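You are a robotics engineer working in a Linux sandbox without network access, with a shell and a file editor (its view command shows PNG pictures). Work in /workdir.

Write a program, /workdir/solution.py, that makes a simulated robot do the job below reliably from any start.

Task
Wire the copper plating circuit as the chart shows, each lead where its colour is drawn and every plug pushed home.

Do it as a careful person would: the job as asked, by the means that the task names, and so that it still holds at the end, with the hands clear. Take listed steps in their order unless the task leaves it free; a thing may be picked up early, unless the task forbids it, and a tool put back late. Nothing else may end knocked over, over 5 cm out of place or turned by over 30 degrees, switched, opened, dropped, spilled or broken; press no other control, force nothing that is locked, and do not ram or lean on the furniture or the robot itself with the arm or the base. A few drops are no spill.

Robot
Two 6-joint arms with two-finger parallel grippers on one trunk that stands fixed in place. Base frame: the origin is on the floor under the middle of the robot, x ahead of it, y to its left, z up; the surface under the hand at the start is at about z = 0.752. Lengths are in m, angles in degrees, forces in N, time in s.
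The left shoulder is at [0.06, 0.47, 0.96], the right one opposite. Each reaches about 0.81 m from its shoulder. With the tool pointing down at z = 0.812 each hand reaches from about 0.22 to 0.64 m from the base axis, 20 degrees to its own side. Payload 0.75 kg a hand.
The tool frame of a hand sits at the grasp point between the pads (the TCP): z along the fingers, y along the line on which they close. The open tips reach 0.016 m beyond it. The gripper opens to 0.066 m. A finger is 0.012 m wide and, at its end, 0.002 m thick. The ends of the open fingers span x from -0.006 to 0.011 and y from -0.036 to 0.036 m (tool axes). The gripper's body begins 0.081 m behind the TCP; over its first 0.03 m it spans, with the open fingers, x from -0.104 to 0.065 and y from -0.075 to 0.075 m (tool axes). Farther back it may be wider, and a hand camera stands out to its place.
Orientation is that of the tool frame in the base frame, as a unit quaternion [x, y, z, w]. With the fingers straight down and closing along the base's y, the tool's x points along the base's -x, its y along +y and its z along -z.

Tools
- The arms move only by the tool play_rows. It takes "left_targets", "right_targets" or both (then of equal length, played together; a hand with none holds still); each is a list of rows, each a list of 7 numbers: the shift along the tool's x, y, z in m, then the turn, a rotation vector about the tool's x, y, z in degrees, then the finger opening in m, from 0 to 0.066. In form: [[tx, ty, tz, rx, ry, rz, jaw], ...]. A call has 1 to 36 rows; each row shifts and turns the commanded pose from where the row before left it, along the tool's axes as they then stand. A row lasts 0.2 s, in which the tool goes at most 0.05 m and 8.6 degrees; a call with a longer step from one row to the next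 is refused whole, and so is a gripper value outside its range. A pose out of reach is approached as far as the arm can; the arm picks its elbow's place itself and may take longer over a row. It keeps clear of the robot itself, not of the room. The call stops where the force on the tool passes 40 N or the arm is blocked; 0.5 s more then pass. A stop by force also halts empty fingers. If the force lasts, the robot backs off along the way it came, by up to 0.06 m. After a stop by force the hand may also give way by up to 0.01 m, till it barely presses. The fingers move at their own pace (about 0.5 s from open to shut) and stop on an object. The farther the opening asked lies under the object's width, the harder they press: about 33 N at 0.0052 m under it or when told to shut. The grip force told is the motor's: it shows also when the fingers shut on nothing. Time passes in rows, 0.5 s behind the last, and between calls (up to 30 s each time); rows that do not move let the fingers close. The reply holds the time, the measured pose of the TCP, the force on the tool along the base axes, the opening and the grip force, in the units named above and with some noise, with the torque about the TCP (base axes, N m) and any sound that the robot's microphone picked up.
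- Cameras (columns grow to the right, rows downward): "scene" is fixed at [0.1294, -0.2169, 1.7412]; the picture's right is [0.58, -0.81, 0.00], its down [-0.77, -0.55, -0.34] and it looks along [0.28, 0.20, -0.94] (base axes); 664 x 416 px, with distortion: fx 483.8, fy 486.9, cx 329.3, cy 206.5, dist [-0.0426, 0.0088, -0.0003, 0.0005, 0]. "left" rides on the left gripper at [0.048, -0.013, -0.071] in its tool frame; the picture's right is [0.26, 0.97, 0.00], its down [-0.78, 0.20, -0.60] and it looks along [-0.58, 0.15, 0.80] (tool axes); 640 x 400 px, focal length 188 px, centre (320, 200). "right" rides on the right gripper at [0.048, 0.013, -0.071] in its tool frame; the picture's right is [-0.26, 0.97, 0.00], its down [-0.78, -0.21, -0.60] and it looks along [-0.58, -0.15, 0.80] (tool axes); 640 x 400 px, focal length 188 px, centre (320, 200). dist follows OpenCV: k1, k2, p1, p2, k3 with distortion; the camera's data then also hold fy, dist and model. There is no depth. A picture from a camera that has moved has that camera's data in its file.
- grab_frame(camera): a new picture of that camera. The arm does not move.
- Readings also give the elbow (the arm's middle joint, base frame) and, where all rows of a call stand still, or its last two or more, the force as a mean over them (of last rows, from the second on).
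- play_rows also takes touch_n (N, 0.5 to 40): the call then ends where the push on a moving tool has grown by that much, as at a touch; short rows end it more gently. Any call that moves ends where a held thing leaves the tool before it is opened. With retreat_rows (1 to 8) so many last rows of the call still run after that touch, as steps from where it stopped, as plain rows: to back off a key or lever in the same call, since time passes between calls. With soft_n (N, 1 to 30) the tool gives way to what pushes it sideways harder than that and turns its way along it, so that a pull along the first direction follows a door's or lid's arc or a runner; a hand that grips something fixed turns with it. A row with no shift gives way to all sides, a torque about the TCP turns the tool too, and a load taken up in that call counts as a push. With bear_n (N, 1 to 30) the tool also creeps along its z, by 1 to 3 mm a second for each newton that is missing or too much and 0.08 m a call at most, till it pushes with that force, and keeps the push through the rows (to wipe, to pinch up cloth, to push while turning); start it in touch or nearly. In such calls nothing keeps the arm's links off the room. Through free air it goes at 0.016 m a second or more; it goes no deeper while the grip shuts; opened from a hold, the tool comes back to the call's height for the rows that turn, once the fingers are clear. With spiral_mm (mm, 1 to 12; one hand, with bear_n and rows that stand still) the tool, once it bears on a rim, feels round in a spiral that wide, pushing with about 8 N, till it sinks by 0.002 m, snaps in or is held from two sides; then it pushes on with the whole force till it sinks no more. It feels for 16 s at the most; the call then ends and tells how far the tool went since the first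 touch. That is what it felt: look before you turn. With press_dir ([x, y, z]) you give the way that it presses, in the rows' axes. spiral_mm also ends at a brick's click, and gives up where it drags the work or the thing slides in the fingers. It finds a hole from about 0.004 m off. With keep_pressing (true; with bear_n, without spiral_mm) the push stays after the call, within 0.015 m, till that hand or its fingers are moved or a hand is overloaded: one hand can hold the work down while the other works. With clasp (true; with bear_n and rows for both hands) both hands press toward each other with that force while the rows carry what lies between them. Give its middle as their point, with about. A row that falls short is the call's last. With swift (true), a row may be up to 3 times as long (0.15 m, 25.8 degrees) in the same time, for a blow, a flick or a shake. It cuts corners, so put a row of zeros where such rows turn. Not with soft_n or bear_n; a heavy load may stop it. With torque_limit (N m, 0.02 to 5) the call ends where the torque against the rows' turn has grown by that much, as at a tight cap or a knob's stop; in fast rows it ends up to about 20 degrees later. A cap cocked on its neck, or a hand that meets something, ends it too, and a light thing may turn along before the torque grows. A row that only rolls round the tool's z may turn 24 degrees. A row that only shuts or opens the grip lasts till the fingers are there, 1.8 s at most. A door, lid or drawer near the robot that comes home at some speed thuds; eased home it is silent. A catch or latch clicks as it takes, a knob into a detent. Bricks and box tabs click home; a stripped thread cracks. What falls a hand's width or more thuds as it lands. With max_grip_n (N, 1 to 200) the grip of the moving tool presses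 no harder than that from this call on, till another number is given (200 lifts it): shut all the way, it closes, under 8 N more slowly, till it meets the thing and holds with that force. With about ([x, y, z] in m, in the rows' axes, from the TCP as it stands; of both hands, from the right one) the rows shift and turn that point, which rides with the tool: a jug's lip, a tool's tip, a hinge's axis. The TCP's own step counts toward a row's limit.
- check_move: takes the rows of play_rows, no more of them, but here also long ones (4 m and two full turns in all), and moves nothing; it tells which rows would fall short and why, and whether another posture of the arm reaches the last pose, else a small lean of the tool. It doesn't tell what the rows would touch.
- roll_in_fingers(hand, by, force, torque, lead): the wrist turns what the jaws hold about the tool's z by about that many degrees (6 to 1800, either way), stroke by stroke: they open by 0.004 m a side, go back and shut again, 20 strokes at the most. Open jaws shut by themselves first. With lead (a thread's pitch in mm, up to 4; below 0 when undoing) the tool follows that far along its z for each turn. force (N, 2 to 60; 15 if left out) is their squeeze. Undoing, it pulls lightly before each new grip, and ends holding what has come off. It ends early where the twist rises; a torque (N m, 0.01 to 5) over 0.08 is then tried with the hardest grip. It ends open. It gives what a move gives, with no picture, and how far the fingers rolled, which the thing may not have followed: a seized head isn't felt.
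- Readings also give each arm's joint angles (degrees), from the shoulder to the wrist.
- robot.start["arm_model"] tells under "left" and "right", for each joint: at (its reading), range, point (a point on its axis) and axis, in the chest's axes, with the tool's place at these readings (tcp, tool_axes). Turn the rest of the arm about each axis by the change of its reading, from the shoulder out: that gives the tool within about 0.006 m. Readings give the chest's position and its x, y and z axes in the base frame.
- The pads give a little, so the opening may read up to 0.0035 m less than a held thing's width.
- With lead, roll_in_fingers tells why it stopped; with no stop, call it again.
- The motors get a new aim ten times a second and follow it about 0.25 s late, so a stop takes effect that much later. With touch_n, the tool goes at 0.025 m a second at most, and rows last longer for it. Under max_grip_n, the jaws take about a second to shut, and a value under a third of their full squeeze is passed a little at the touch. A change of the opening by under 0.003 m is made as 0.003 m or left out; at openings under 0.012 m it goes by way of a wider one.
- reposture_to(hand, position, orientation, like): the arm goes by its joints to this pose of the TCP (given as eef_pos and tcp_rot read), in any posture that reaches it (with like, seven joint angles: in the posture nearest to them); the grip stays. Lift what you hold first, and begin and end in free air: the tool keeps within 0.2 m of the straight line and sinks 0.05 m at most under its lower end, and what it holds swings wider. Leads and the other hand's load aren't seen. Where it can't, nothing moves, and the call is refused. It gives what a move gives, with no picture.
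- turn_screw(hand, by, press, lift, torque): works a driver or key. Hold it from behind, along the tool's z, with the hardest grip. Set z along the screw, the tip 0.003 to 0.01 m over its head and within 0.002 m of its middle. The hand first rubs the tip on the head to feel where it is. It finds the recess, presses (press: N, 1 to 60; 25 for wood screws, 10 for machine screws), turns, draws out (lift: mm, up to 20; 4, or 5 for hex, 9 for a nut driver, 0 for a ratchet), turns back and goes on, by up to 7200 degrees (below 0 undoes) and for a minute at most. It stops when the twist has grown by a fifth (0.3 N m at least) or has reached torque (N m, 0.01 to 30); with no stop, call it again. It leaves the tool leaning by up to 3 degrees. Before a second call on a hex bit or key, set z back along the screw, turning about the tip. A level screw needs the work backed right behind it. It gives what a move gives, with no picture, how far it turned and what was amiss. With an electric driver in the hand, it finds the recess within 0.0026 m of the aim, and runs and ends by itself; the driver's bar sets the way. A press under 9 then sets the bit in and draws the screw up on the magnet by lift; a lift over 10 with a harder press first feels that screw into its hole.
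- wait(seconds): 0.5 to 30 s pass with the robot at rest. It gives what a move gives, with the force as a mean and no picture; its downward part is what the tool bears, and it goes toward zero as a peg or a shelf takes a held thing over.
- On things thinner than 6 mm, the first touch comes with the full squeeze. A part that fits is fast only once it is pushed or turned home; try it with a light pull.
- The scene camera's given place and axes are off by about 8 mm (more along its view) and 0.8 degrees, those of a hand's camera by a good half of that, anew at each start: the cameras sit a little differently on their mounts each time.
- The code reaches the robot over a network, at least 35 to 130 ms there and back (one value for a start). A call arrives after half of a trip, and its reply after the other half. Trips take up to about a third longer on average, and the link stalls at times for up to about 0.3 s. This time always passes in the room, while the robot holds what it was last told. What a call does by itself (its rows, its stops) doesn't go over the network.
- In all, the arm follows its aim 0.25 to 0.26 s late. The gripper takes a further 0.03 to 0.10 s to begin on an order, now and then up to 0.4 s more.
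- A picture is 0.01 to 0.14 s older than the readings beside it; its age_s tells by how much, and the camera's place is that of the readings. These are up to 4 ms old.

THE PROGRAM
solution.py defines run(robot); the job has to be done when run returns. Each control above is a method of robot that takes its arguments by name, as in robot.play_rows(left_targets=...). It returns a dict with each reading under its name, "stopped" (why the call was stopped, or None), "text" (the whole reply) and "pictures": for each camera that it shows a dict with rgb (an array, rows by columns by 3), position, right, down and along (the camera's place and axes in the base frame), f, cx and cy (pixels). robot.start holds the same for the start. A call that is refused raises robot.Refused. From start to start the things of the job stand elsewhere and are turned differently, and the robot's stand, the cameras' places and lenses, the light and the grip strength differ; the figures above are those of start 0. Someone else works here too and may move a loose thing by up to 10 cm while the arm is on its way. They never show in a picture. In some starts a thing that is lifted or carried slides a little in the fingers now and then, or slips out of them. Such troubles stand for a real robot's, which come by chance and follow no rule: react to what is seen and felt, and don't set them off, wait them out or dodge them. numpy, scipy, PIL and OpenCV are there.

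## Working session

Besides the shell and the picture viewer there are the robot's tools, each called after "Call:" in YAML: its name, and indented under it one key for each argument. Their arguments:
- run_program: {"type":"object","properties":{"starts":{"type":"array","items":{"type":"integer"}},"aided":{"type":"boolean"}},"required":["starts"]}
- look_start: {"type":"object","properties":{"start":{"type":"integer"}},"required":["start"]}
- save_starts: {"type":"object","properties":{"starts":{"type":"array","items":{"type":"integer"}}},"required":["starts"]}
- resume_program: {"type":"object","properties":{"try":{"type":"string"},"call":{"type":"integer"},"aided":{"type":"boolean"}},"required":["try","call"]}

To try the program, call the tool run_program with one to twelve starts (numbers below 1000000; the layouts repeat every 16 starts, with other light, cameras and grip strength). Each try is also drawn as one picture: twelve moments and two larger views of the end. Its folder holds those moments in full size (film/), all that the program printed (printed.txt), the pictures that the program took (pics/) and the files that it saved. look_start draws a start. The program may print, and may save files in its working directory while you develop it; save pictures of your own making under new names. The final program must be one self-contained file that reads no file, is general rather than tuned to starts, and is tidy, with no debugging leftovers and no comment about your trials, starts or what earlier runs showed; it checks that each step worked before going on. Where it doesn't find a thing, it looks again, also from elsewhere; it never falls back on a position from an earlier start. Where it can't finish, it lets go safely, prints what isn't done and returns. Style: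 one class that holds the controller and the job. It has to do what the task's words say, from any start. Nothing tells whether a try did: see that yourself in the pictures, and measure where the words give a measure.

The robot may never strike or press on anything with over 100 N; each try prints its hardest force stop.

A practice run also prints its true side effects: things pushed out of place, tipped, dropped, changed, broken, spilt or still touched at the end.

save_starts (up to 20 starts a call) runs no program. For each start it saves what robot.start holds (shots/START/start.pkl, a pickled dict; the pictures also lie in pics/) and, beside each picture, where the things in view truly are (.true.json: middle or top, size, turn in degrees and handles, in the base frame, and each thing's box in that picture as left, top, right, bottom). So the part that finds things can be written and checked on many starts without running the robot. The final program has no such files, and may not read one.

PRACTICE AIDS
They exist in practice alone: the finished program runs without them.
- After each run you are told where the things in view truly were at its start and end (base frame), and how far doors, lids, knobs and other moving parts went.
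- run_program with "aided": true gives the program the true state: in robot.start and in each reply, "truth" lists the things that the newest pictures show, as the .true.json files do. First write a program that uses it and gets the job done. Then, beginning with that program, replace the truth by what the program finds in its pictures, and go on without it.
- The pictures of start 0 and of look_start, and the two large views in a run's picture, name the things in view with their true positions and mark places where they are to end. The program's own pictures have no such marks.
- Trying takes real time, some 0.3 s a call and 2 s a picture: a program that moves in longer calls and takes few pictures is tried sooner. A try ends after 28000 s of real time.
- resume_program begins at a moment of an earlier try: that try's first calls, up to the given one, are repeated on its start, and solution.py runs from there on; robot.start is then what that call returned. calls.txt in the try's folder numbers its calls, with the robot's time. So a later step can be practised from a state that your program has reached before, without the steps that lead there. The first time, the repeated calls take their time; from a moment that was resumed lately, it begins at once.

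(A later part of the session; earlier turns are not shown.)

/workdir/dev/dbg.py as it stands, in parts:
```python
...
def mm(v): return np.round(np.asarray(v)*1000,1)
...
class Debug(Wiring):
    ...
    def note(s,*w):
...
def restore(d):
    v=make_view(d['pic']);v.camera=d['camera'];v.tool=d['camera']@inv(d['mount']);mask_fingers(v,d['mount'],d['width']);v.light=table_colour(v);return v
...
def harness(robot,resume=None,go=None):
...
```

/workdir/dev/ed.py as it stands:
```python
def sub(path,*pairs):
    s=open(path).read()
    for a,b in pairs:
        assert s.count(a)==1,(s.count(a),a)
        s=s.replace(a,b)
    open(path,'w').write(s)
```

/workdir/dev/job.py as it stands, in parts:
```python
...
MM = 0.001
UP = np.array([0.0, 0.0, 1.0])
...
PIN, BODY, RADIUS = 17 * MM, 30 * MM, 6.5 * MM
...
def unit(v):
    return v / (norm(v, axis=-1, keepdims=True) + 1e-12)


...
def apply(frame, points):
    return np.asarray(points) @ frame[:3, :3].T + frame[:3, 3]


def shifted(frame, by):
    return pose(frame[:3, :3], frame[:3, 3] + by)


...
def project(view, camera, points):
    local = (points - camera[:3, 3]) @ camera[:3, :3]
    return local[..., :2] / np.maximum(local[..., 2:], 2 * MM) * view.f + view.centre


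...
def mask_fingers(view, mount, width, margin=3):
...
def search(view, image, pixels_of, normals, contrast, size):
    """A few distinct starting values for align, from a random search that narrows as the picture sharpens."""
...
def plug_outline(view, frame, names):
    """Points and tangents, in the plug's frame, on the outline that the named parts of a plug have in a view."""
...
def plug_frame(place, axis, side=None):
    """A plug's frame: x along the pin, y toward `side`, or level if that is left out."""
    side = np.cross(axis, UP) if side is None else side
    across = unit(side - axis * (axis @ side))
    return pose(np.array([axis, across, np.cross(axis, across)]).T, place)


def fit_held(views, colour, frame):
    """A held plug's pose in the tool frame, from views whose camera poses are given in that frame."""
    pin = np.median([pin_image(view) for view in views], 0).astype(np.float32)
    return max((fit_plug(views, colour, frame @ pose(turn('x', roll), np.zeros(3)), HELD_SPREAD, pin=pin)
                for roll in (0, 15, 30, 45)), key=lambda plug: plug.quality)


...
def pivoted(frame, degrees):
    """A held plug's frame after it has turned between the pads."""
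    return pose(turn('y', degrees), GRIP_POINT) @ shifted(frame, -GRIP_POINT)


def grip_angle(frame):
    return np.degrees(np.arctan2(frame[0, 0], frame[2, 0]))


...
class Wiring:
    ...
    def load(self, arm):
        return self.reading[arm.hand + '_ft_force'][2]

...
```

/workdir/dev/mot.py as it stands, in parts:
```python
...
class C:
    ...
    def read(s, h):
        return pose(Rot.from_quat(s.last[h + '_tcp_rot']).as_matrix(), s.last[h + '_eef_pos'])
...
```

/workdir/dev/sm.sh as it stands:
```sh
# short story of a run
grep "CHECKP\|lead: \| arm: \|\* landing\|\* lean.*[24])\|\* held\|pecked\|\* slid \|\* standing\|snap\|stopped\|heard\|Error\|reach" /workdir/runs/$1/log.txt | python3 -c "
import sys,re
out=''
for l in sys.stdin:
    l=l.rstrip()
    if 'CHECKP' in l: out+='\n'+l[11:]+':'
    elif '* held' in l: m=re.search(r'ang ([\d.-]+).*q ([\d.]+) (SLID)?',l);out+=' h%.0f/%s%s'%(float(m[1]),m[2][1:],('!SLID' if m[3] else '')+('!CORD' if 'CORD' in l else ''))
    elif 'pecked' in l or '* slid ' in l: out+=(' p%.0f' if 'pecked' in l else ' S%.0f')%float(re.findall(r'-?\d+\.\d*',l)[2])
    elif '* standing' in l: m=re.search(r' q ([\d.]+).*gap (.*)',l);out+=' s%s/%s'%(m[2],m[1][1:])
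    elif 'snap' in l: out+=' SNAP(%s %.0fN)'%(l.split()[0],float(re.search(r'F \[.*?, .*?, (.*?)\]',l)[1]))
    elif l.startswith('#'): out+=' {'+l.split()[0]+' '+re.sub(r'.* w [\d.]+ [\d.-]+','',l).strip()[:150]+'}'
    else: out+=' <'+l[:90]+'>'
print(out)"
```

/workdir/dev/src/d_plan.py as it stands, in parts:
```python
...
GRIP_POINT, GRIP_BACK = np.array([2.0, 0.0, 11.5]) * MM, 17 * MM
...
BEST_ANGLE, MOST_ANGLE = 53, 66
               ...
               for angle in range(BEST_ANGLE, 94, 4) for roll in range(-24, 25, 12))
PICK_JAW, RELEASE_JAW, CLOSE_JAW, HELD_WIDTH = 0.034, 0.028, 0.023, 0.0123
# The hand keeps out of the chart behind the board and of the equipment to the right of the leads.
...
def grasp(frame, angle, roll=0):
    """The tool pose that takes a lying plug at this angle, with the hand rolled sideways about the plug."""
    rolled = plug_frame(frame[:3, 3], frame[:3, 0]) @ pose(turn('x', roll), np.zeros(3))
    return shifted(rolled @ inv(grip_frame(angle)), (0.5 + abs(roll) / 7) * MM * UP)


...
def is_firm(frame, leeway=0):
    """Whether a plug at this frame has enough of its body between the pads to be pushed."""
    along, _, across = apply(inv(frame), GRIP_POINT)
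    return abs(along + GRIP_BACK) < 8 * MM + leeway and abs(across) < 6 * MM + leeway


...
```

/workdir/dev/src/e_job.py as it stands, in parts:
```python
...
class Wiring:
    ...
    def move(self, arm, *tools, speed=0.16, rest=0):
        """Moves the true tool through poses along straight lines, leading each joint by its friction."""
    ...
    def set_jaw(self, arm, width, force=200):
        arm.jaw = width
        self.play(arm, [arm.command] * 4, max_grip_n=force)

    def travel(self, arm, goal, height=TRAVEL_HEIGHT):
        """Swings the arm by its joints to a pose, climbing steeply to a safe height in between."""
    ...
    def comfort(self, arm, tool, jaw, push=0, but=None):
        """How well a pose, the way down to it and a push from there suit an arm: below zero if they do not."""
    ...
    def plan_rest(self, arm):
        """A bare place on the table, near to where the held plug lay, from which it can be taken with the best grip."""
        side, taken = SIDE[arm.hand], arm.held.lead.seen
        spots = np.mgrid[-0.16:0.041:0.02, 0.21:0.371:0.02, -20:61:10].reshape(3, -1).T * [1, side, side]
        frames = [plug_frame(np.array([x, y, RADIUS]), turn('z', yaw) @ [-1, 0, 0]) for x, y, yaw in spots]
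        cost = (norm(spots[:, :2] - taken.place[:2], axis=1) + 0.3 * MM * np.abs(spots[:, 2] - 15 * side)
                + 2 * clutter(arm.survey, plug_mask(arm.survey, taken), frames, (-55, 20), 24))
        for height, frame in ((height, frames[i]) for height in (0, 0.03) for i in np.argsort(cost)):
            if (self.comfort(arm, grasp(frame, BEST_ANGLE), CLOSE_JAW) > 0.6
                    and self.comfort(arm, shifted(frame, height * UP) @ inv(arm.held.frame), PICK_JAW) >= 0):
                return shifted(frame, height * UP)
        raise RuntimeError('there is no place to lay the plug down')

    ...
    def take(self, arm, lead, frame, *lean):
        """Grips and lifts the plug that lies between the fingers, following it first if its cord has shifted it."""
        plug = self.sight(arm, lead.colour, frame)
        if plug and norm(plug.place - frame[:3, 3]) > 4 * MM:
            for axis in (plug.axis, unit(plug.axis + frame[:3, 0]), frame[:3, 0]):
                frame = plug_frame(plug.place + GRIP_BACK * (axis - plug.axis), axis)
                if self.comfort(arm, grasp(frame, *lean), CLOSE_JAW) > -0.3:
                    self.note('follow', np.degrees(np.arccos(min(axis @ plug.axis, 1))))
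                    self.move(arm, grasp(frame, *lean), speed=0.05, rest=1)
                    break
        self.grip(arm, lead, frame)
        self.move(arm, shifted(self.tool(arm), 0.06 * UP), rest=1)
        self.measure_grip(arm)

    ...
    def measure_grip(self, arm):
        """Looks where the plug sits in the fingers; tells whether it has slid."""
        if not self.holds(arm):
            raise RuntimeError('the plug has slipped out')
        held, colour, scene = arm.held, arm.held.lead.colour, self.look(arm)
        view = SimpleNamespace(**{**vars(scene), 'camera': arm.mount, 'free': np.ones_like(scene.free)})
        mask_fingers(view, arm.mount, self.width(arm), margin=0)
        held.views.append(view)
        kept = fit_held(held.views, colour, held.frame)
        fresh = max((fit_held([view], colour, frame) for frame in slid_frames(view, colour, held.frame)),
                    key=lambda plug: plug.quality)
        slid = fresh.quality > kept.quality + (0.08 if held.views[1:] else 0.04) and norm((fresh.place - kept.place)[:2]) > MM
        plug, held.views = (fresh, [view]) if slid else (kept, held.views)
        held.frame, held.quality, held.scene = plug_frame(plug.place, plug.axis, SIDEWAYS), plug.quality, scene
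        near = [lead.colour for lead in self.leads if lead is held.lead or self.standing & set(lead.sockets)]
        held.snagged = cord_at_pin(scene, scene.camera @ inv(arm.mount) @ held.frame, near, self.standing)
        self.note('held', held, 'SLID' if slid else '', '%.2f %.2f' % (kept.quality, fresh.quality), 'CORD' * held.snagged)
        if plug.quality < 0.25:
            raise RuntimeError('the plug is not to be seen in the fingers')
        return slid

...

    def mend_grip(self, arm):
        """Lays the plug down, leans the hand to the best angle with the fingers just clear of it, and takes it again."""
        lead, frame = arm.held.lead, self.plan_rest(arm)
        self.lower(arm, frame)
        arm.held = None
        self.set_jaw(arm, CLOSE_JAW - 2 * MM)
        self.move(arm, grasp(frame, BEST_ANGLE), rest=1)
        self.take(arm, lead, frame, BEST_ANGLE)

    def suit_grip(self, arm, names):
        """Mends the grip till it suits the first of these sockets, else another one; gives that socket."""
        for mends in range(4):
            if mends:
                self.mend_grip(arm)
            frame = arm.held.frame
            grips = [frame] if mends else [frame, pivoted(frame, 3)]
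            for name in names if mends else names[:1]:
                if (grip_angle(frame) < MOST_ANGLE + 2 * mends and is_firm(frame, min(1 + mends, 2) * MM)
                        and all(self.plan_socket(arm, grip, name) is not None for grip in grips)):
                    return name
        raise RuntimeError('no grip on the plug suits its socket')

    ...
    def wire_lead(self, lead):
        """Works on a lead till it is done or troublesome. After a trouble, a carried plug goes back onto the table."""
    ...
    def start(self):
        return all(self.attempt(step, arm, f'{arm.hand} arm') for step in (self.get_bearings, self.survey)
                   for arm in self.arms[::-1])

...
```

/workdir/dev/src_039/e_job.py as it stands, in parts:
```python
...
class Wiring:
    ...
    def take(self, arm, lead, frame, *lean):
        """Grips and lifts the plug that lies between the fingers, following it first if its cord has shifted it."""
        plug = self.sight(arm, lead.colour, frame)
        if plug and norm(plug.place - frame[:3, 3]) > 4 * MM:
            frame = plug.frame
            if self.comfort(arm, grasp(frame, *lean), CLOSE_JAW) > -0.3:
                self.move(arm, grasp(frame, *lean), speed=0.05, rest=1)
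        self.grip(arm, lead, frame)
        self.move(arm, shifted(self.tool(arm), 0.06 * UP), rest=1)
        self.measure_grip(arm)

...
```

View /workdir/view/a.png

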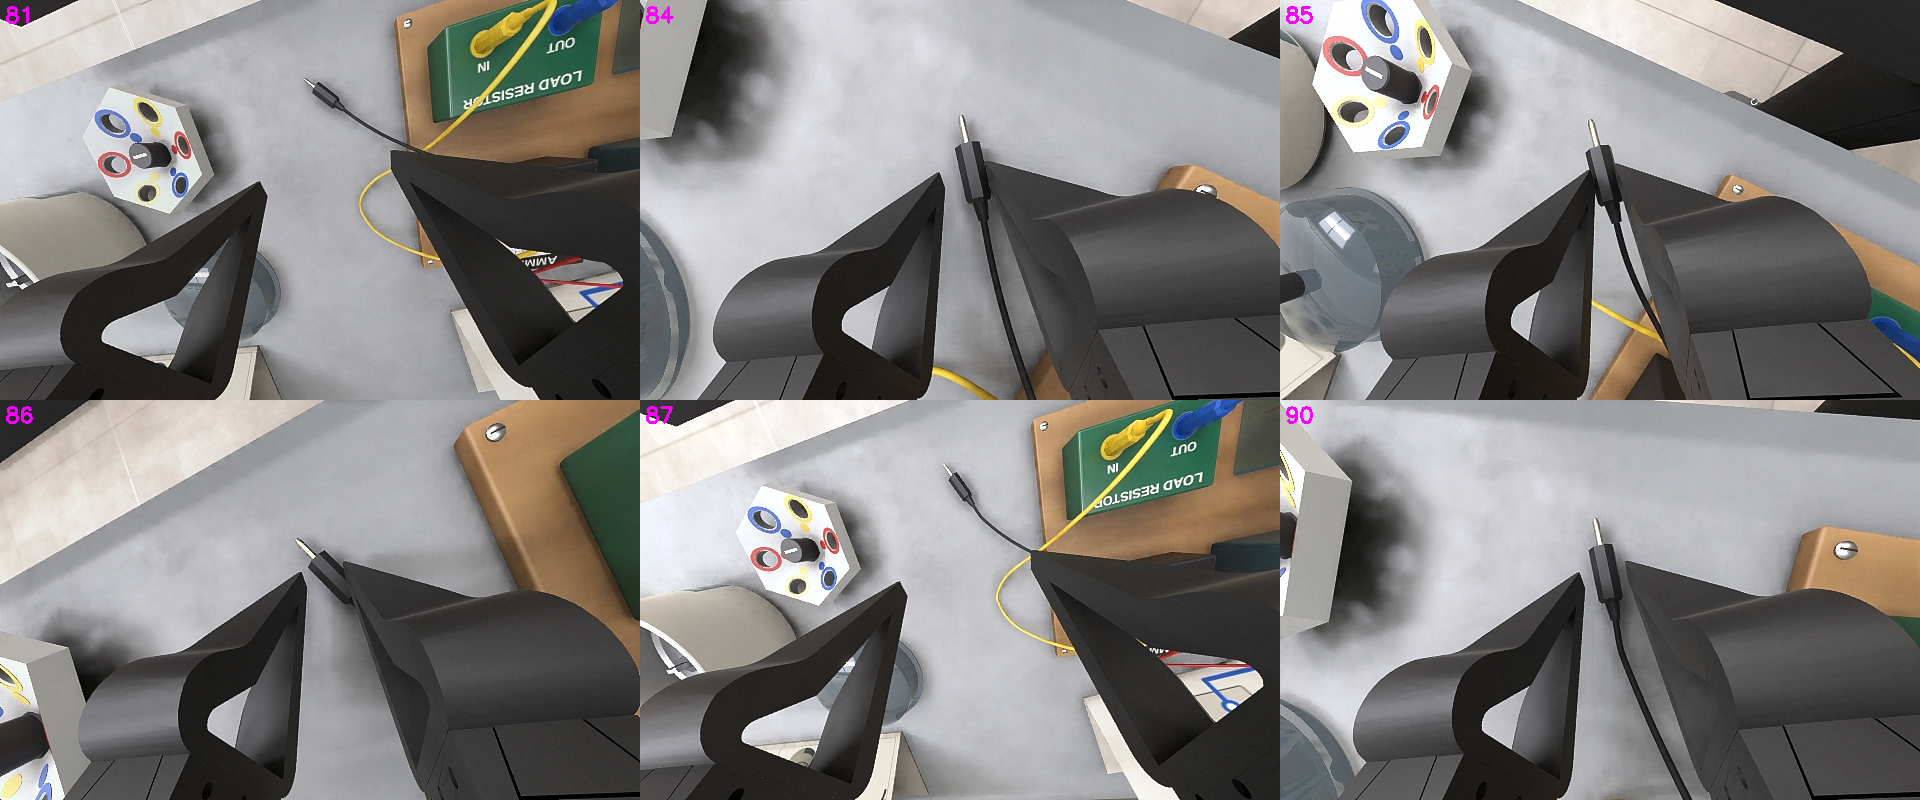

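```bash
cd /workdir; cat > dev/t65.py <<'E'
import sys; sys.path.insert(0,'/workdir/dev')
from dbg import *
run,idx=sys.argv[1],eval(sys.argv[2]);angs=eval(sys.argv[3])
V=pickle.load(open('runs/%s/views.pkl'%run,'rb'));ims=[]
for i in idx:
    d=V[i];s=restore(d);view=SimpleNamespace(**{**vars(s),'camera':d['mount'],'free':np.ones_like(s.free)});mask_fingers(view,d['mount'],d['width'],margin=0)
    K=5;x0,y0=290,100
    im=cv2.resize(d['pic']['rgb'][y0:y0+130,x0:x0+70],None,fx=K,fy=K,interpolation=cv2.INTER_CUBIC);im=np.uint8(255*(im/255)**.7)
    out='%d'%i
    for ang,col in zip(angs,((255,0,255),(0,255,0),(0,255,255))):
        f=pivoted(d['held']['frame'],ang-grip_angle(d['held']['frame']))
        p=fit_held([view],d['held']['colour'],f);out+=' | %s %.1f q %.2f'%(mm(p.place),grip_angle(p.frame),p.quality)
        for P in project(view,view.camera,apply(p.frame,plug_outline(view,p.frame,('body','tail','pin'))[0])): cv2.circle(im,tuple(np.int32((P-[x0,y0]+.5)*K)),1,col,-1)
    print(out);ims.append(im)
cv2.imwrite('view/a.png',np.hstack(ims)[...,::-1])
E
python3 dev/t65.py 042_start191 "[5,6,7,8,14]" "(48,61)"
```

```text
5 | [17.  -0.3 23.1] 49.2 q 0.52 | [18.6  0.4 20.3] 58.3 q 0.55
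6 | [17.3  0.1 22.6] 48.6 q 0.67 | [19.9  0.7 18.3] 62.3 q 0.63
7 | [18.1  0.  21.8] 50.5 q 0.60 | [19.3  0.4 19.8] 59.4 q 0.54
8 | [17.6 -0.1 22.3] 49.9 q 0.63 | [18.9  0.2 20. ] 60.2 q 0.57
14 | [17.2 -0.3 22.8] 49.0 q 0.58 | [19.4  0.2 19.3] 62.0 q 0.62
```

View /workdir/view/a.png

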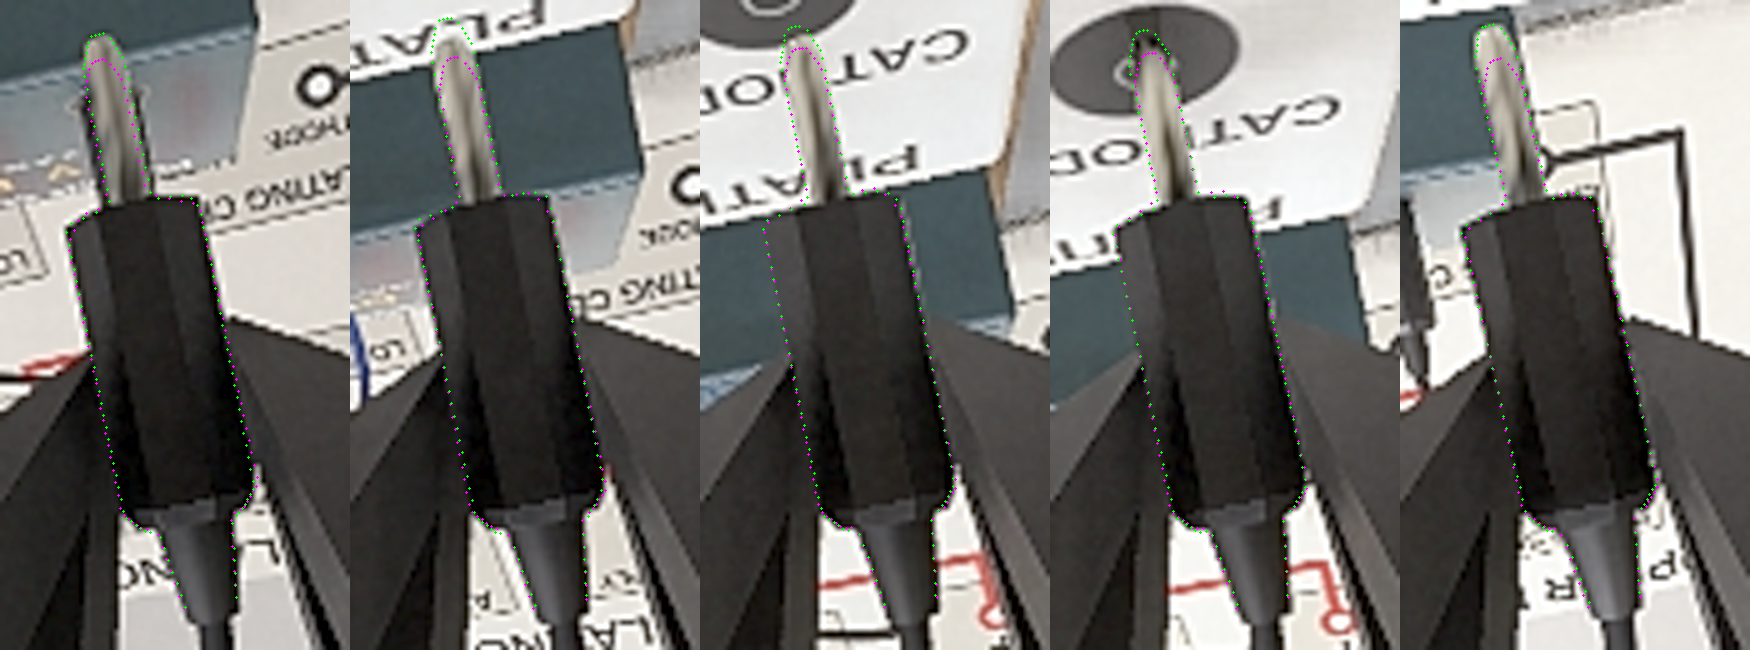

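```bash
cd /workdir; python3 - <<'E'
import sys; sys.path.insert(0,'/workdir/dev')
from ed import sub
sub('/workdir/dev/src/e_job.py',
("""        slid = fresh.quality > kept.quality + (0.08 if held.views[1:] else 0.04) and norm((fresh.place - kept.place)[:2]) > MM
""","""        shift = norm(project(view, arm.mount, fresh.place) - project(view, arm.mount, kept.place))
        slid = shift > 1.6 and fresh.quality > kept.quality + (0.08 if held.views[1:] else 0.04)
"""),
("self.set_jaw(arm, CLOSE_JAW - 2 * MM)","self.set_jaw(arm, LOOSE_JAW)"),
("0.3 * MM * np.abs(spots[:, 2] - 15 * side)","1.2 * MM * np.abs(spots[:, 2] - 10 * side)"))
sub('/workdir/dev/src/d_plan.py',("PICK_JAW, RELEASE_JAW, CLOSE_JAW, HELD_WIDTH = 0.034, 0.028, 0.023, 0.0123","PICK_JAW, RELEASE_JAW, CLOSE_JAW, LOOSE_JAW, HELD_WIDTH = 0.034, 0.028, 0.023, 0.017, 0.0123"))
E
sh dev/build.sh
cat > dev/head_res.py <<'E'
import sys
sys.path.insert(0, '/workdir/dev')
from dbg import *
import re
def run(robot):
    for d in sorted(glob.glob('/workdir/runs/03[49]*/calls.txt'))[::-1]:
        d=d[:-10]
        for l in open(d+'/calls.txt'):
            w=l.split()
            if len(w)>1 and w[0].isdigit() and w[1]=='%.1f'%robot.start['clock'] and glob.glob(d+'/state_%s.pkl'%w[0]):
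                m=re.search(r'CHECKPOINT (\w+) %s\n'%w[0],open(d+'/log.txt').read())
                def go(c):
                    lead=[l for l in c.leads if l.colour==m[1]][0]
                    def stop(*a): raise KeyError('done')
                    c.stand_in=stop;c.hang_out=stop
                    c.wire_lead(lead)
                return harness(robot,(d.split('/')[-1],int(w[0])),go)
E
cp dev/head_res.py solution.py
```

```text
(no output)
```

Call:
resume_program:
  try: "039_start193"
  call: 297
  aided: true

```text
start 193: the program ran to its end; ended at 505 s after 54 calls; force stops 0; side effects: pl blue plug b is still touched; pl blue lead is still touched; picture: runs/043_start193/film.png
truly, at the start (base frame, m): red test lead middle [0.535, 0.163, 0.743]; red banana plug middle [0.388, 0.147, 0.747], turned -83.0 degrees; red banana plug middle [0.406, 0.106, 0.747], turned -80.0 degrees; yellow test lead middle [0.487, -0.371, 0.743]; yellow banana plug middle [0.36, -0.3, 0.747], turned -111.0 degrees; yellow banana plug middle [0.345, -0.341, 0.747], turned -111.0 degrees; blue test lead middle [0.531, 0.174, 0.744]; blue banana plug middle [0.415, 0.241, 0.747], turned -102.0 degrees; blue banana plug middle [0.375, 0.193, 0.747], turned -103.0 degrees; black test lead middle [0.454, -0.437, 0.743]; black banana plug middle [0.316, -0.392, 0.747], turned -99.0 degrees; black banana plug middle [0.309, -0.436, 0.747], turned -99.0 degrees
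truly, at the end (base frame, m): red test lead middle [0.498, -0.076, 0.81]; red banana plug middle [0.515, -0.048, 0.836], turned 71.0 degrees; red banana plug middle [0.515, -0.152, 0.81], turned -106.0 degrees; yellow test lead middle [0.496, -0.261, 0.802]; yellow banana plug middle [0.515, -0.21, 0.81], turned -89.0 degrees; yellow banana plug middle [0.376, -0.21, 0.8], turned -55.0 degrees; blue test lead middle [0.495, -0.007, 0.824]; blue banana plug middle [0.376, -0.152, 0.8], turned 50.0 degrees; blue banana plug middle [0.484, 0.162, 0.799], turned 140.0 degrees; black test lead middle [0.454, -0.437, 0.743]; black banana plug middle [0.316, -0.392, 0.747], turned -99.0 degrees; black banana plug middle [0.309, -0.436, 0.747], turned -99.0 degrees; centrifuge rotor middle [0.385, -0.575, 0.761], turned -90.0 degrees; red bottle cap middle [0.565, 0.488, 0.76], turned -90.0 degrees; green bottle cap middle [0.65, 0.488, 0.76], turned -90.0 degrees; centrifuge lid middle [0.605, -0.575, 0.777], turned -90.0 degrees
CRASH KeyError('done') home 5, calls 351, clock 505, real 137 ['blue lead: the plug is not to be seen in the fingers']
```

Call:
resume_program:
  try: "039_start188"
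  call: 71
  aided: true

```text
start 188: the program ran to its end; ended at 204 s after 73 calls; force stops 0; side effects: pl red plug b is still touched; picture: runs/044_start188/film.png
truly, at the start (base frame, m): red test lead middle [0.522, 0.131, 0.743]; red banana plug middle [0.38, 0.102, 0.747], turned -69.0 degrees; red banana plug middle [0.394, 0.06, 0.747], turned -68.0 degrees; yellow test lead middle [0.484, -0.357, 0.743]; yellow banana plug middle [0.339, -0.362, 0.747], turned -79.0 degrees; yellow banana plug middle [0.347, -0.405, 0.747], turned -79.0 degrees; blue test lead middle [0.422, 0.162, 0.743]; blue banana plug middle [0.275, 0.17, 0.747], turned -85.0 degrees; blue banana plug middle [0.282, 0.126, 0.747], turned -84.0 degrees; black test lead middle [0.509, -0.515, 0.742]; black banana plug middle [0.381, -0.475, 0.747], turned -118.0 degrees; black banana plug middle [0.361, -0.514, 0.747], turned -118.0 degrees
truly, at the end (base frame, m): red test lead middle [0.514, -0.014, 0.818]; red banana plug middle [0.465, -0.202, 0.81], turned -126.0 degrees; red banana plug middle [0.408, 0.171, 0.798], turned 92.0 degrees; yellow test lead middle [0.484, -0.357, 0.743]; yellow banana plug middle [0.339, -0.362, 0.747], turned -79.0 degrees; yellow banana plug middle [0.347, -0.405, 0.747], turned -79.0 degrees; blue test lead middle [0.406, 0.098, 0.743]; blue banana plug middle [0.276, 0.173, 0.747], turned -115.0 degrees; blue banana plug middle [0.271, 0.132, 0.747], turned -113.0 degrees; black test lead middle [0.509, -0.515, 0.742]; black banana plug middle [0.381, -0.475, 0.747], turned -118.0 degrees; black banana plug middle [0.361, -0.514, 0.747], turned -118.0 degrees; centrifuge rotor middle [0.335, -0.625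, 0.761], turned -90.0 degrees; centrifuge lid middle [0.555, -0.625, 0.777], turned -90.0 degrees; bench centrifuge middle [0.445, -0.825, 0.796], turned -90.0 degrees
CRASH KeyError('done') home 1, calls 144, clock 204, real 190 ['red lead: the plug is not to be seen in the fingers']
```

Call:
resume_program:
  try: "039_start193"
  call: 86
  aided: true

```text
start 193: the program ran to its end; ended at 158 s after 22 calls; force stops 0; side effects: pl red plug a is still touched; picture: runs/045_start193/film.png
truly, at the start (base frame, m): red test lead middle [0.535, 0.163, 0.743]; red banana plug middle [0.388, 0.147, 0.747], turned -83.0 degrees; red banana plug middle [0.406, 0.106, 0.747], turned -80.0 degrees; yellow test lead middle [0.487, -0.371, 0.743]; yellow banana plug middle [0.36, -0.3, 0.747], turned -111.0 degrees; yellow banana plug middle [0.345, -0.341, 0.747], turned -111.0 degrees; blue test lead middle [0.531, 0.174, 0.744]; blue banana plug middle [0.415, 0.241, 0.747], turned -102.0 degrees; blue banana plug middle [0.375, 0.193, 0.747], turned -103.0 degrees; black test lead middle [0.454, -0.437, 0.743]; black banana plug middle [0.316, -0.392, 0.747], turned -99.0 degrees; black banana plug middle [0.309, -0.436, 0.747], turned -99.0 degrees
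truly, at the end (base frame, m): red test lead middle [0.5, 0.012, 0.787]; red banana plug middle [0.459, 0.194, 0.806], turned 119.0 degrees; red banana plug middle [0.515, -0.152, 0.81], turned -106.0 degrees; yellow test lead middle [0.487, -0.371, 0.743]; yellow banana plug middle [0.36, -0.3, 0.747], turned -111.0 degrees; yellow banana plug middle [0.345, -0.341, 0.747], turned -111.0 degrees; blue test lead middle [0.578, 0.226, 0.745]; blue banana plug middle [0.418, 0.254, 0.747], turned 77.0 degrees; blue banana plug middle [0.646, 0.099, 0.747], turned -133.0 degrees; black test lead middle [0.454, -0.437, 0.743]; black banana plug middle [0.316, -0.392, 0.747], turned -99.0 degrees; black banana plug middle [0.309, -0.436, 0.747], turned -99.0 degrees; centrifuge rotor middle [0.385, -0.575, 0.761], turned -90.0 degrees; green bottle cap middle [0.65, 0.488, 0.76], turned -90.0 degrees; centrifuge lid middle [0.605, -0.575, 0.777], turned -90.0 degrees; blue bottle cap middle [0.565, 0.563, 0.76], turned -90.0 degrees
CRASH KeyError('done') home 1, calls 108, clock 158, real 61 []
```

```bash
cd /workdir; for r in runs/04[345]_*; do sh dev/sm.sh ${r#runs/}; grep "held\|hover\|truth\|aside\|expected\|lean\|follow\|CHECK" $r/log.txt | cut -c1-200 | sed -n '/expected/,$p'; done
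```

```text
blue 297: h92/.53 h51/.15!CORD <blue lead: the plug is not to be seen in the fingers>
blue 328: h79/.53 h56/.55 <    def stop(*a): raise KeyError('done')> <KeyError: 'done'>
  * expected blue [19.5 -0.   9.6] ang 93.0 lean 0.0 q 0.00
       truth blu [ 67.5 229.   69. ] yaw 130 tilt 85 ; tool pitch 3.6 held centre [ 69.8 227.   69. ]
  * held blue [21.6 -0.3  7.1] ang 91.7 lean -0.6 q 0.53  0.53 0.54 
       truth blu [ 34.5 255.   19. ] yaw 269 tilt 111 ; tool pitch 37.5 
  * hover blue [ 37.8 251.1   6.5] yaw 59.3 pitch -0.0 q 0.05 sh 0.81 like 0.31
  * aside [-1.3]
  * expected blue [13.2 -0.  19.9] ang 52.5 lean -0.0 q 0.00
       truth blu [ 33.5 253.   76. ] yaw 260 tilt 115 ; tool pitch 38.2 held centre [ 41.6 261.8  61.2]
  * held blue [12.9  0.2 19.3] ang 50.7 lean -2.4 q 0.15  0.15 0.12 CORD
CHECKPOINT blue 328
       truth  ; tool pitch 21.4 
  * lean (77, 0)
       truth blu [ 35.5 252.    7. ] yaw 198 tilt 90 ; tool pitch 13.8 
  * hover blue [ 24.5 247.3   6.3] yaw 18.3 pitch 0.1 q 0.68 sh 1.00 like 1.00 blue [ 24.5 247.3   6.4] yaw 18.2 pitch -0.1 q 0.68 sh 1.00 like 1.00
  * lean (77, 0)
       truth blu [ 35.5 252.    7. ] yaw 198 tilt 90 ; tool pitch 14.1 
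  * hover blue [ 25.3 247.2   7.2] yaw 18.2 pitch -0.1 q 0.57 sh 1.00 like 1.00 blue [ 25.3 247.2   7.3] yaw 18.2 pitch -0.2 q 0.57 sh 1.00 like 1.00
       truth blu [ 35.5 252.    7. ] yaw 198 tilt 90 ; tool pitch 13.1 
  * hover blue [ 25.1 247.3   7. ] yaw 18.1 pitch -0.2 q 0.53 sh 1.00 like 0.96 blue [ 25.1 247.3   6.9] yaw 18.0 pitch -0.1 q 0.53 sh 1.00 like 0.96
  * aside [-1.]
  * expected blue [17.5 -0.  13.2] ang 76.8 lean -0.0 q 0.00
       truth blu [ 32.5 254.   56. ] yaw 200 tilt 91 ; tool pitch 13.8 held centre [ 33.5 253.1  56.6]
  * held blue [18.6 -0.1 11. ] ang 79.1 lean -0.1 q 0.53  0.53 0.52 
       truth blu [ 23.5 262.   10. ] yaw 233 tilt 94 ; tool pitch 37.8 
  * hover blue [ 15.3 253.1   7.9] yaw 48.5 pitch 0.4 q 0.40 sh 0.73 like 0.47 blue [ 14.3 252.    8.1] yaw 48.7 pitch 0.1 q 0.41 sh 0.74 like 0.69
  * follow 2.4148365394514667e-06
  * aside [-0.4]
  * expected blue [19.3 -0.  22.5] ang 53.0 lean 0.0 q 0.00
       truth blu [ 15.5 262.   59. ] yaw 230 tilt 92 ; tool pitch 37.1 held centre [ 15.5 260.6  56.7]
  * held blue [21.6  0.6 18.6] ang 56.1 lean 1.2 q 0.55  0.55 0.54 

red 71: h74/.61 h57/.53!SLID h65/.32!SLID h75/.18!SLID <red lead: the plug is not to be seen in the fingers>
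red 119: h68/.50 h51/.52 <    def stop(*a): raise KeyError('done')> <KeyError: 'done'>
  * expected red [16.1  0.  17.2] ang 72.5 lean -0.0 q 0.00
       truth red [-43.5 247.   68. ] yaw 150 tilt 90 ; tool pitch 17.1 held centre [-43.1 247.4  69.6]
  * held red [16.6 -0.5 16.1] ang 73.9 lean -0.9 q 0.61  0.61 0.62 
       truth red [-22.5 310.    7. ] yaw 177 tilt 90 ; tool pitch 37.4 
  * hover red [-40.2 309.4   6.5] yaw 11.9 pitch -0.0 q 0.06 sh 0.75 like 0.04 red [-33.8 310.7   7.4] yaw -2.9 pitch -0.2 q 0.63 sh 0.59 like 0.65
  * follow 6.451527440672196
  * aside [2.]
  * expected red [13.5  0.  20.9] ang 52.6 lean 0.0 q 0.00
       truth red [-14.5 307.   68. ] yaw 185 tilt 92 ; tool pitch 37.0 held centre [-22.5 305.7  67.6]
  * held red [ 7.8  0.1 14.5] ang 56.9 lean -0.9 q 0.53 SLID 0.16 0.53 
       truth red [-14.5 310.    7. ] yaw 170 tilt 91 ; tool pitch 37.4 
  * hover red [-40.2 310.    6.5] yaw 10.3 pitch -0.0 q 0.04 sh 0.75 like 0.02 red [-25.8 312.7   7. ] yaw -11.4 pitch -0.2 q 0.65 sh 0.53 like 0.57
  * follow 21.44281809824639
  * aside [0.1]
  * expected red [13.9  0.  21.8] ang 52.7 lean 0.0 q 0.00
       truth red [  2.5 313.   67. ] yaw 184 tilt 90 ; tool pitch 37.9 held centre [-14.7 310.2  66.6]
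  * held red [ 3.8 -0.1  8.7] ang 64.8 lean 3.1 q 0.32 SLID 0.08 0.32 
       truth red [ -7.5 309.    7. ] yaw 167 tilt 90 ; tool pitch 37.7 
  * hover red [-40.1 310.1   6.5] yaw 10.3 pitch -0.0 q 0.01 sh 0.74 like -0.02
  * aside [2.4]
  * expected red [13.   0.  19.5] ang 52.3 lean 0.0 q 0.00
       truth red [ -8.5 312.   66. ] yaw 178 tilt 90 ; tool pitch 37.8 held centre [-28.8 310.1  65.5]
  * held red [ 3.   0.7 10.5] ang 74.6 lean 3.2 q 0.18 SLID 0.06 0.18 
CHECKPOINT red 119
       truth  ; tool pitch 21.1 
  * lean (65, 0)
       truth red [-14.5 305.    8. ] yaw 239 tilt 96 ; tool pitch 26.3 
  * hover red [-24.  311.3   6.3] yaw -32.3 pitch 0.1 q 0.74 sh 1.00 like 1.00 red [-24.  311.3   6.3] yaw -32.3 pitch -0.1 q 0.74 sh 1.00 like 1.00
  * lean (65, 0)
       truth red [-14.5 305.    8. ] yaw 239 tilt 96 ; tool pitch 27.0 
  * hover red [-23.7 311.7   7.1] yaw -32.6 pitch -0.0 q 0.68 sh 1.00 like 1.00 red [-23.7 311.7   7.1] yaw -32.6 pitch -0.1 q 0.67 sh 1.00 like 1.00
       truth red [-14.5 305.    8. ] yaw 239 tilt 96 ; tool pitch 25.9 
  * hover red [-23.5 311.5   7.6] yaw -32.7 pitch 0.2 q 0.59 sh 1.00 like 1.00 red [-23.4 311.5   7.5] yaw -32.7 pitch 0.2 q 0.59 sh 1.00 like 1.00
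  * aside [-0.4]
  * expected red [15.3 -0.  16.6] ang 64.0 lean -0.0 q 0.00
       truth red [-15.5 307.   60. ] yaw 237 tilt 96 ; tool pitch 26.8 held centre [-16.  307.2  58.8]
  * held red [16.   0.3 14.1] ang 68.4 lean 0.9 q 0.50  0.50 0.55 
       truth red [ -8.5 318.    8. ] yaw 202 tilt 92 ; tool pitch 38.0 
  * hover red [-19.5 316.    7.2] yaw 7.6 pitch -0.3 q 0.65 sh 0.62 like 0.65 red [-19.5 315.9   7.7] yaw 7.6 pitch -0.1 q 0.68 sh 0.62 like 0.65
  * follow 6.194592177403676
  * aside [-1.4]
  * expected red [13.  -0.  18.3] ang 52.0 lean -0.0 q 0.00
       truth red [-10.5 321.   58. ] yaw 182 tilt 90 ; tool pitch 38.7 held centre [-11.1 320.5  58.6]
  * held red [12.1  0.7 19.1] ang 51.4 lean 1.5 q 0.52  0.52 0.53 

red 86: h82/.64 h65/.62!SLID <    def stop(*a): raise KeyError('done')> <KeyError: 'done'>
  * expected red [18.8  0.  12.9] ang 80.8 lean 0.0 q 0.00
       truth red [ 11.5 269.   66. ] yaw 92 tilt 90 ; tool pitch 9.0 held centre [ 12.1 268.5  66.3]
  * held red [20.  -0.2 10.9] ang 81.6 lean -0.4 q 0.64  0.64 0.63 
       truth red [ -9.5 296.   10. ] yaw 198 tilt 101 | blu [-50.5 354.    7. ] yaw 167 tilt 90 ; tool pitch 37.1 
  * hover red [-21.4 292.1   9. ] yaw 17.5 pitch 1.0 q 0.54 sh 0.72 like 0.69 red [-21.5 292.    9. ] yaw 17.6 pitch 0.2 q 0.52 sh 0.73 like 0.67
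  * aside [1.7]
  * expected red [15.3  0.  22.5] ang 52.9 lean 0.0 q 0.00
       truth red [ -9.5 294.   66. ] yaw 209 tilt 101 ; tool pitch 37.6 held centre [ -8.5 293.8  63.4]
  * held red [20.4  0.4 16.6] ang 64.8 lean 1.1 q 0.62 SLID 0.43 0.62 
```

```bash
cd /workdir; python3 - <<'E'
import sys; sys.path.insert(0,'/workdir/dev')
from ed import sub
sub('/workdir/dev/src/e_job.py',
("self.set_jaw(arm, LOOSE_JAW)","self.set_jaw(arm, CLOSE_JAW - 2 * MM)"),
("""            for axis in (plug.axis, unit(plug.axis + frame[:3, 0]), frame[:3, 0]):
                frame = plug_frame(plug.place + GRIP_BACK * (axis - plug.axis), axis)
                if self.comfort(arm, grasp(frame, *lean), CLOSE_JAW) > -0.3:
                    self.note('follow', np.degrees(np.arccos(min(axis @ plug.axis, 1))))
                    self.move(arm, grasp(frame, *lean), speed=0.05, rest=1)
                    break
""","""            frame = plug.frame
            if self.comfort(arm, grasp(frame, *lean), CLOSE_JAW) > -0.3:
                self.move(arm, grasp(frame, *lean), speed=0.05, rest=1)
"""),
('''    def mend_grip(self, arm):
''','''    def pivot_grip(self, arm):
        """Presses the plug onto the table with a light grip, so that it pivots between the pads to the best angle."""
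        held = arm.held
        turned = pivoted(held.frame, BEST_ANGLE - grip_angle(held.frame))
        tool = self.plan_rest(arm) * [1, 1, 1, 1]
        tool[2, 3] = RADIUS
        tool = tool @ inv(turned)
        self.travel(arm, shifted(tool, 0.03 * UP), 0.07)
        self.set_jaw(arm, 0, 4)
        self.move(arm, shifted(tool, -3 * MM * UP), speed=0.03, rest=1)
        self.set_jaw(arm, 0)
        self.move(arm, shifted(self.tool(arm), 0.06 * UP), rest=1)
        held.frame, held.views = turned, []
        self.note('expected', held)
        self.measure_grip(arm)

    def mend_grip(self, arm):
'''),
("""            if mends:
                self.mend_grip(arm)
""","""            if mends and mends != 2 and is_firm(arm.held.frame):
                self.pivot_grip(arm)
            elif mends:
                self.mend_grip(arm)
"""))
sub('/workdir/dev/src/d_plan.py',("PICK_JAW, RELEASE_JAW, CLOSE_JAW, LOOSE_JAW, HELD_WIDTH = 0.034, 0.028, 0.023, 0.017, 0.0123","PICK_JAW, RELEASE_JAW, CLOSE_JAW, HELD_WIDTH = 0.034, 0.028, 0.023, 0.0123"))
E
sh dev/build.sh
```

```text
(no output)
```

Call:
resume_program:
  try: "039_start193"
  call: 297
  aided: true

```text
start 193: the program ran to its end; ended at 472 s after 29 calls; force stops 0; side effects: pl blue plug b is still touched; pl blue lead is still touched; picture: runs/046_start193/film.png
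truly, at the start (base frame, m): red test lead middle [0.535, 0.163, 0.743]; red banana plug middle [0.388, 0.147, 0.747], turned -83.0 degrees; red banana plug middle [0.406, 0.106, 0.747], turned -80.0 degrees; yellow test lead middle [0.487, -0.371, 0.743]; yellow banana plug middle [0.36, -0.3, 0.747], turned -111.0 degrees; yellow banana plug middle [0.345, -0.341, 0.747], turned -111.0 degrees; blue test lead middle [0.531, 0.174, 0.744]; blue banana plug middle [0.415, 0.241, 0.747], turned -102.0 degrees; blue banana plug middle [0.375, 0.193, 0.747], turned -103.0 degrees; black test lead middle [0.454, -0.437, 0.743]; black banana plug middle [0.316, -0.392, 0.747], turned -99.0 degrees; black banana plug middle [0.309, -0.436, 0.747], turned -99.0 degrees
truly, at the end (base frame, m): red test lead middle [0.498, -0.076, 0.81]; red banana plug middle [0.515, -0.048, 0.836], turned 71.0 degrees; red banana plug middle [0.515, -0.152, 0.81], turned -106.0 degrees; yellow test lead middle [0.496, -0.261, 0.802]; yellow banana plug middle [0.515, -0.21, 0.81], turned -89.0 degrees; yellow banana plug middle [0.376, -0.21, 0.8], turned -55.0 degrees; blue test lead middle [0.504, -0.014, 0.826]; blue banana plug middle [0.376, -0.152, 0.8], turned 50.0 degrees; blue banana plug middle [0.51, 0.153, 0.81], turned 154.0 degrees; black test lead middle [0.454, -0.437, 0.743]; black banana plug middle [0.316, -0.392, 0.747], turned -99.0 degrees; black banana plug middle [0.309, -0.436, 0.747], turned -99.0 degrees; centrifuge rotor middle [0.385, -0.575, 0.761], turned -90.0 degrees; green bottle cap middle [0.65, 0.488, 0.76], turned -90.0 degrees; centrifuge lid middle [0.605, -0.575, 0.777], turned -90.0 degrees; blue bottle cap middle [0.565, 0.563, 0.76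], turned -90.0 degrees
CRASH KeyError('done') home 5, calls 326, clock 472, real 80 []
```

Call:
resume_program:
  try: "039_start188"
  call: 71
  aided: true

```text
start 188: the program ran to its end; ended at 136 s after 21 calls; force stops 0; side effects: pl red plug b is still touched; picture: runs/047_start188/film.png
truly, at the start (base frame, m): red test lead middle [0.522, 0.131, 0.743]; red banana plug middle [0.38, 0.102, 0.747], turned -69.0 degrees; red banana plug middle [0.394, 0.06, 0.747], turned -68.0 degrees; yellow test lead middle [0.484, -0.357, 0.743]; yellow banana plug middle [0.339, -0.362, 0.747], turned -79.0 degrees; yellow banana plug middle [0.347, -0.405, 0.747], turned -79.0 degrees; blue test lead middle [0.422, 0.162, 0.743]; blue banana plug middle [0.275, 0.17, 0.747], turned -85.0 degrees; blue banana plug middle [0.282, 0.126, 0.747], turned -84.0 degrees; black test lead middle [0.509, -0.515, 0.742]; black banana plug middle [0.381, -0.475, 0.747], turned -118.0 degrees; black banana plug middle [0.361, -0.514, 0.747], turned -118.0 degrees
truly, at the end (base frame, m): red test lead middle [0.504, -0.018, 0.821]; red banana plug middle [0.465, -0.202, 0.81], turned -128.0 degrees; red banana plug middle [0.39, 0.16, 0.806], turned 100.0 degrees; yellow test lead middle [0.484, -0.357, 0.743]; yellow banana plug middle [0.339, -0.362, 0.747], turned -79.0 degrees; yellow banana plug middle [0.347, -0.405, 0.747], turned -79.0 degrees; blue test lead middle [0.405, 0.098, 0.743]; blue banana plug middle [0.276, 0.173, 0.747], turned -115.0 degrees; blue banana plug middle [0.27, 0.133, 0.747], turned -113.0 degrees; black test lead middle [0.509, -0.515, 0.742]; black banana plug middle [0.381, -0.475, 0.747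], turned -118.0 degrees; black banana plug middle [0.361, -0.514, 0.747], turned -118.0 degrees; centrifuge rotor middle [0.335, -0.625, 0.761], turned -90.0 degrees; centrifuge lid middle [0.555, -0.625, 0.777], turned -90.0 degrees; bench centrifuge middle [0.445, -0.825, 0.796], turned -90.0 degrees
CRASH KeyError('done') home 1, calls 92, clock 136, real 51 []
```

Call:
resume_program:
  try: "039_start193"
  call: 86
  aided: true

```text
start 193: the program ran to its end; ended at 155 s after 20 calls; force stops 0; side effects: pl red plug a is still touched; picture: runs/048_start193/film.png
truly, at the start (base frame, m): red test lead middle [0.535, 0.163, 0.743]; red banana plug middle [0.388, 0.147, 0.747], turned -83.0 degrees; red banana plug middle [0.406, 0.106, 0.747], turned -80.0 degrees; yellow test lead middle [0.487, -0.371, 0.743]; yellow banana plug middle [0.36, -0.3, 0.747], turned -111.0 degrees; yellow banana plug middle [0.345, -0.341, 0.747], turned -111.0 degrees; blue test lead middle [0.531, 0.174, 0.744]; blue banana plug middle [0.415, 0.241, 0.747], turned -102.0 degrees; blue banana plug middle [0.375, 0.193, 0.747], turned -103.0 degrees; black test lead middle [0.454, -0.437, 0.743]; black banana plug middle [0.316, -0.392, 0.747], turned -99.0 degrees; black banana plug middle [0.309, -0.436, 0.747], turned -99.0 degrees
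truly, at the end (base frame, m): red test lead middle [0.5, 0.011, 0.786]; red banana plug middle [0.459, 0.195, 0.808], turned 120.0 degrees; red banana plug middle [0.515, -0.152, 0.81], turned -106.0 degrees; yellow test lead middle [0.487, -0.371, 0.743]; yellow banana plug middle [0.36, -0.3, 0.747], turned -111.0 degrees; yellow banana plug middle [0.345, -0.341, 0.747], turned -111.0 degrees; blue test lead middle [0.578, 0.226, 0.745]; blue banana plug middle [0.418, 0.254, 0.747], turned 77.0 degrees; blue banana plug middle [0.646, 0.099, 0.747], turned -133.0 degrees; black test lead middle [0.454, -0.437, 0.743]; black banana plug middle [0.316, -0.392, 0.747], turned -99.0 degrees; black banana plug middle [0.309, -0.436, 0.747], turned -99.0 degrees; centrifuge rotor middle [0.385, -0.575, 0.761], turned -90.0 degrees; green bottle cap middle [0.65, 0.488, 0.76], turned -90.0 degrees; centrifuge lid middle [0.605, -0.575, 0.777], turned -90.0 degrees; blue bottle cap middle [0.565, 0.563, 0.76], turned -90.0 degrees
CRASH KeyError('done') home 1, calls 106, clock 154, real 51 []
```

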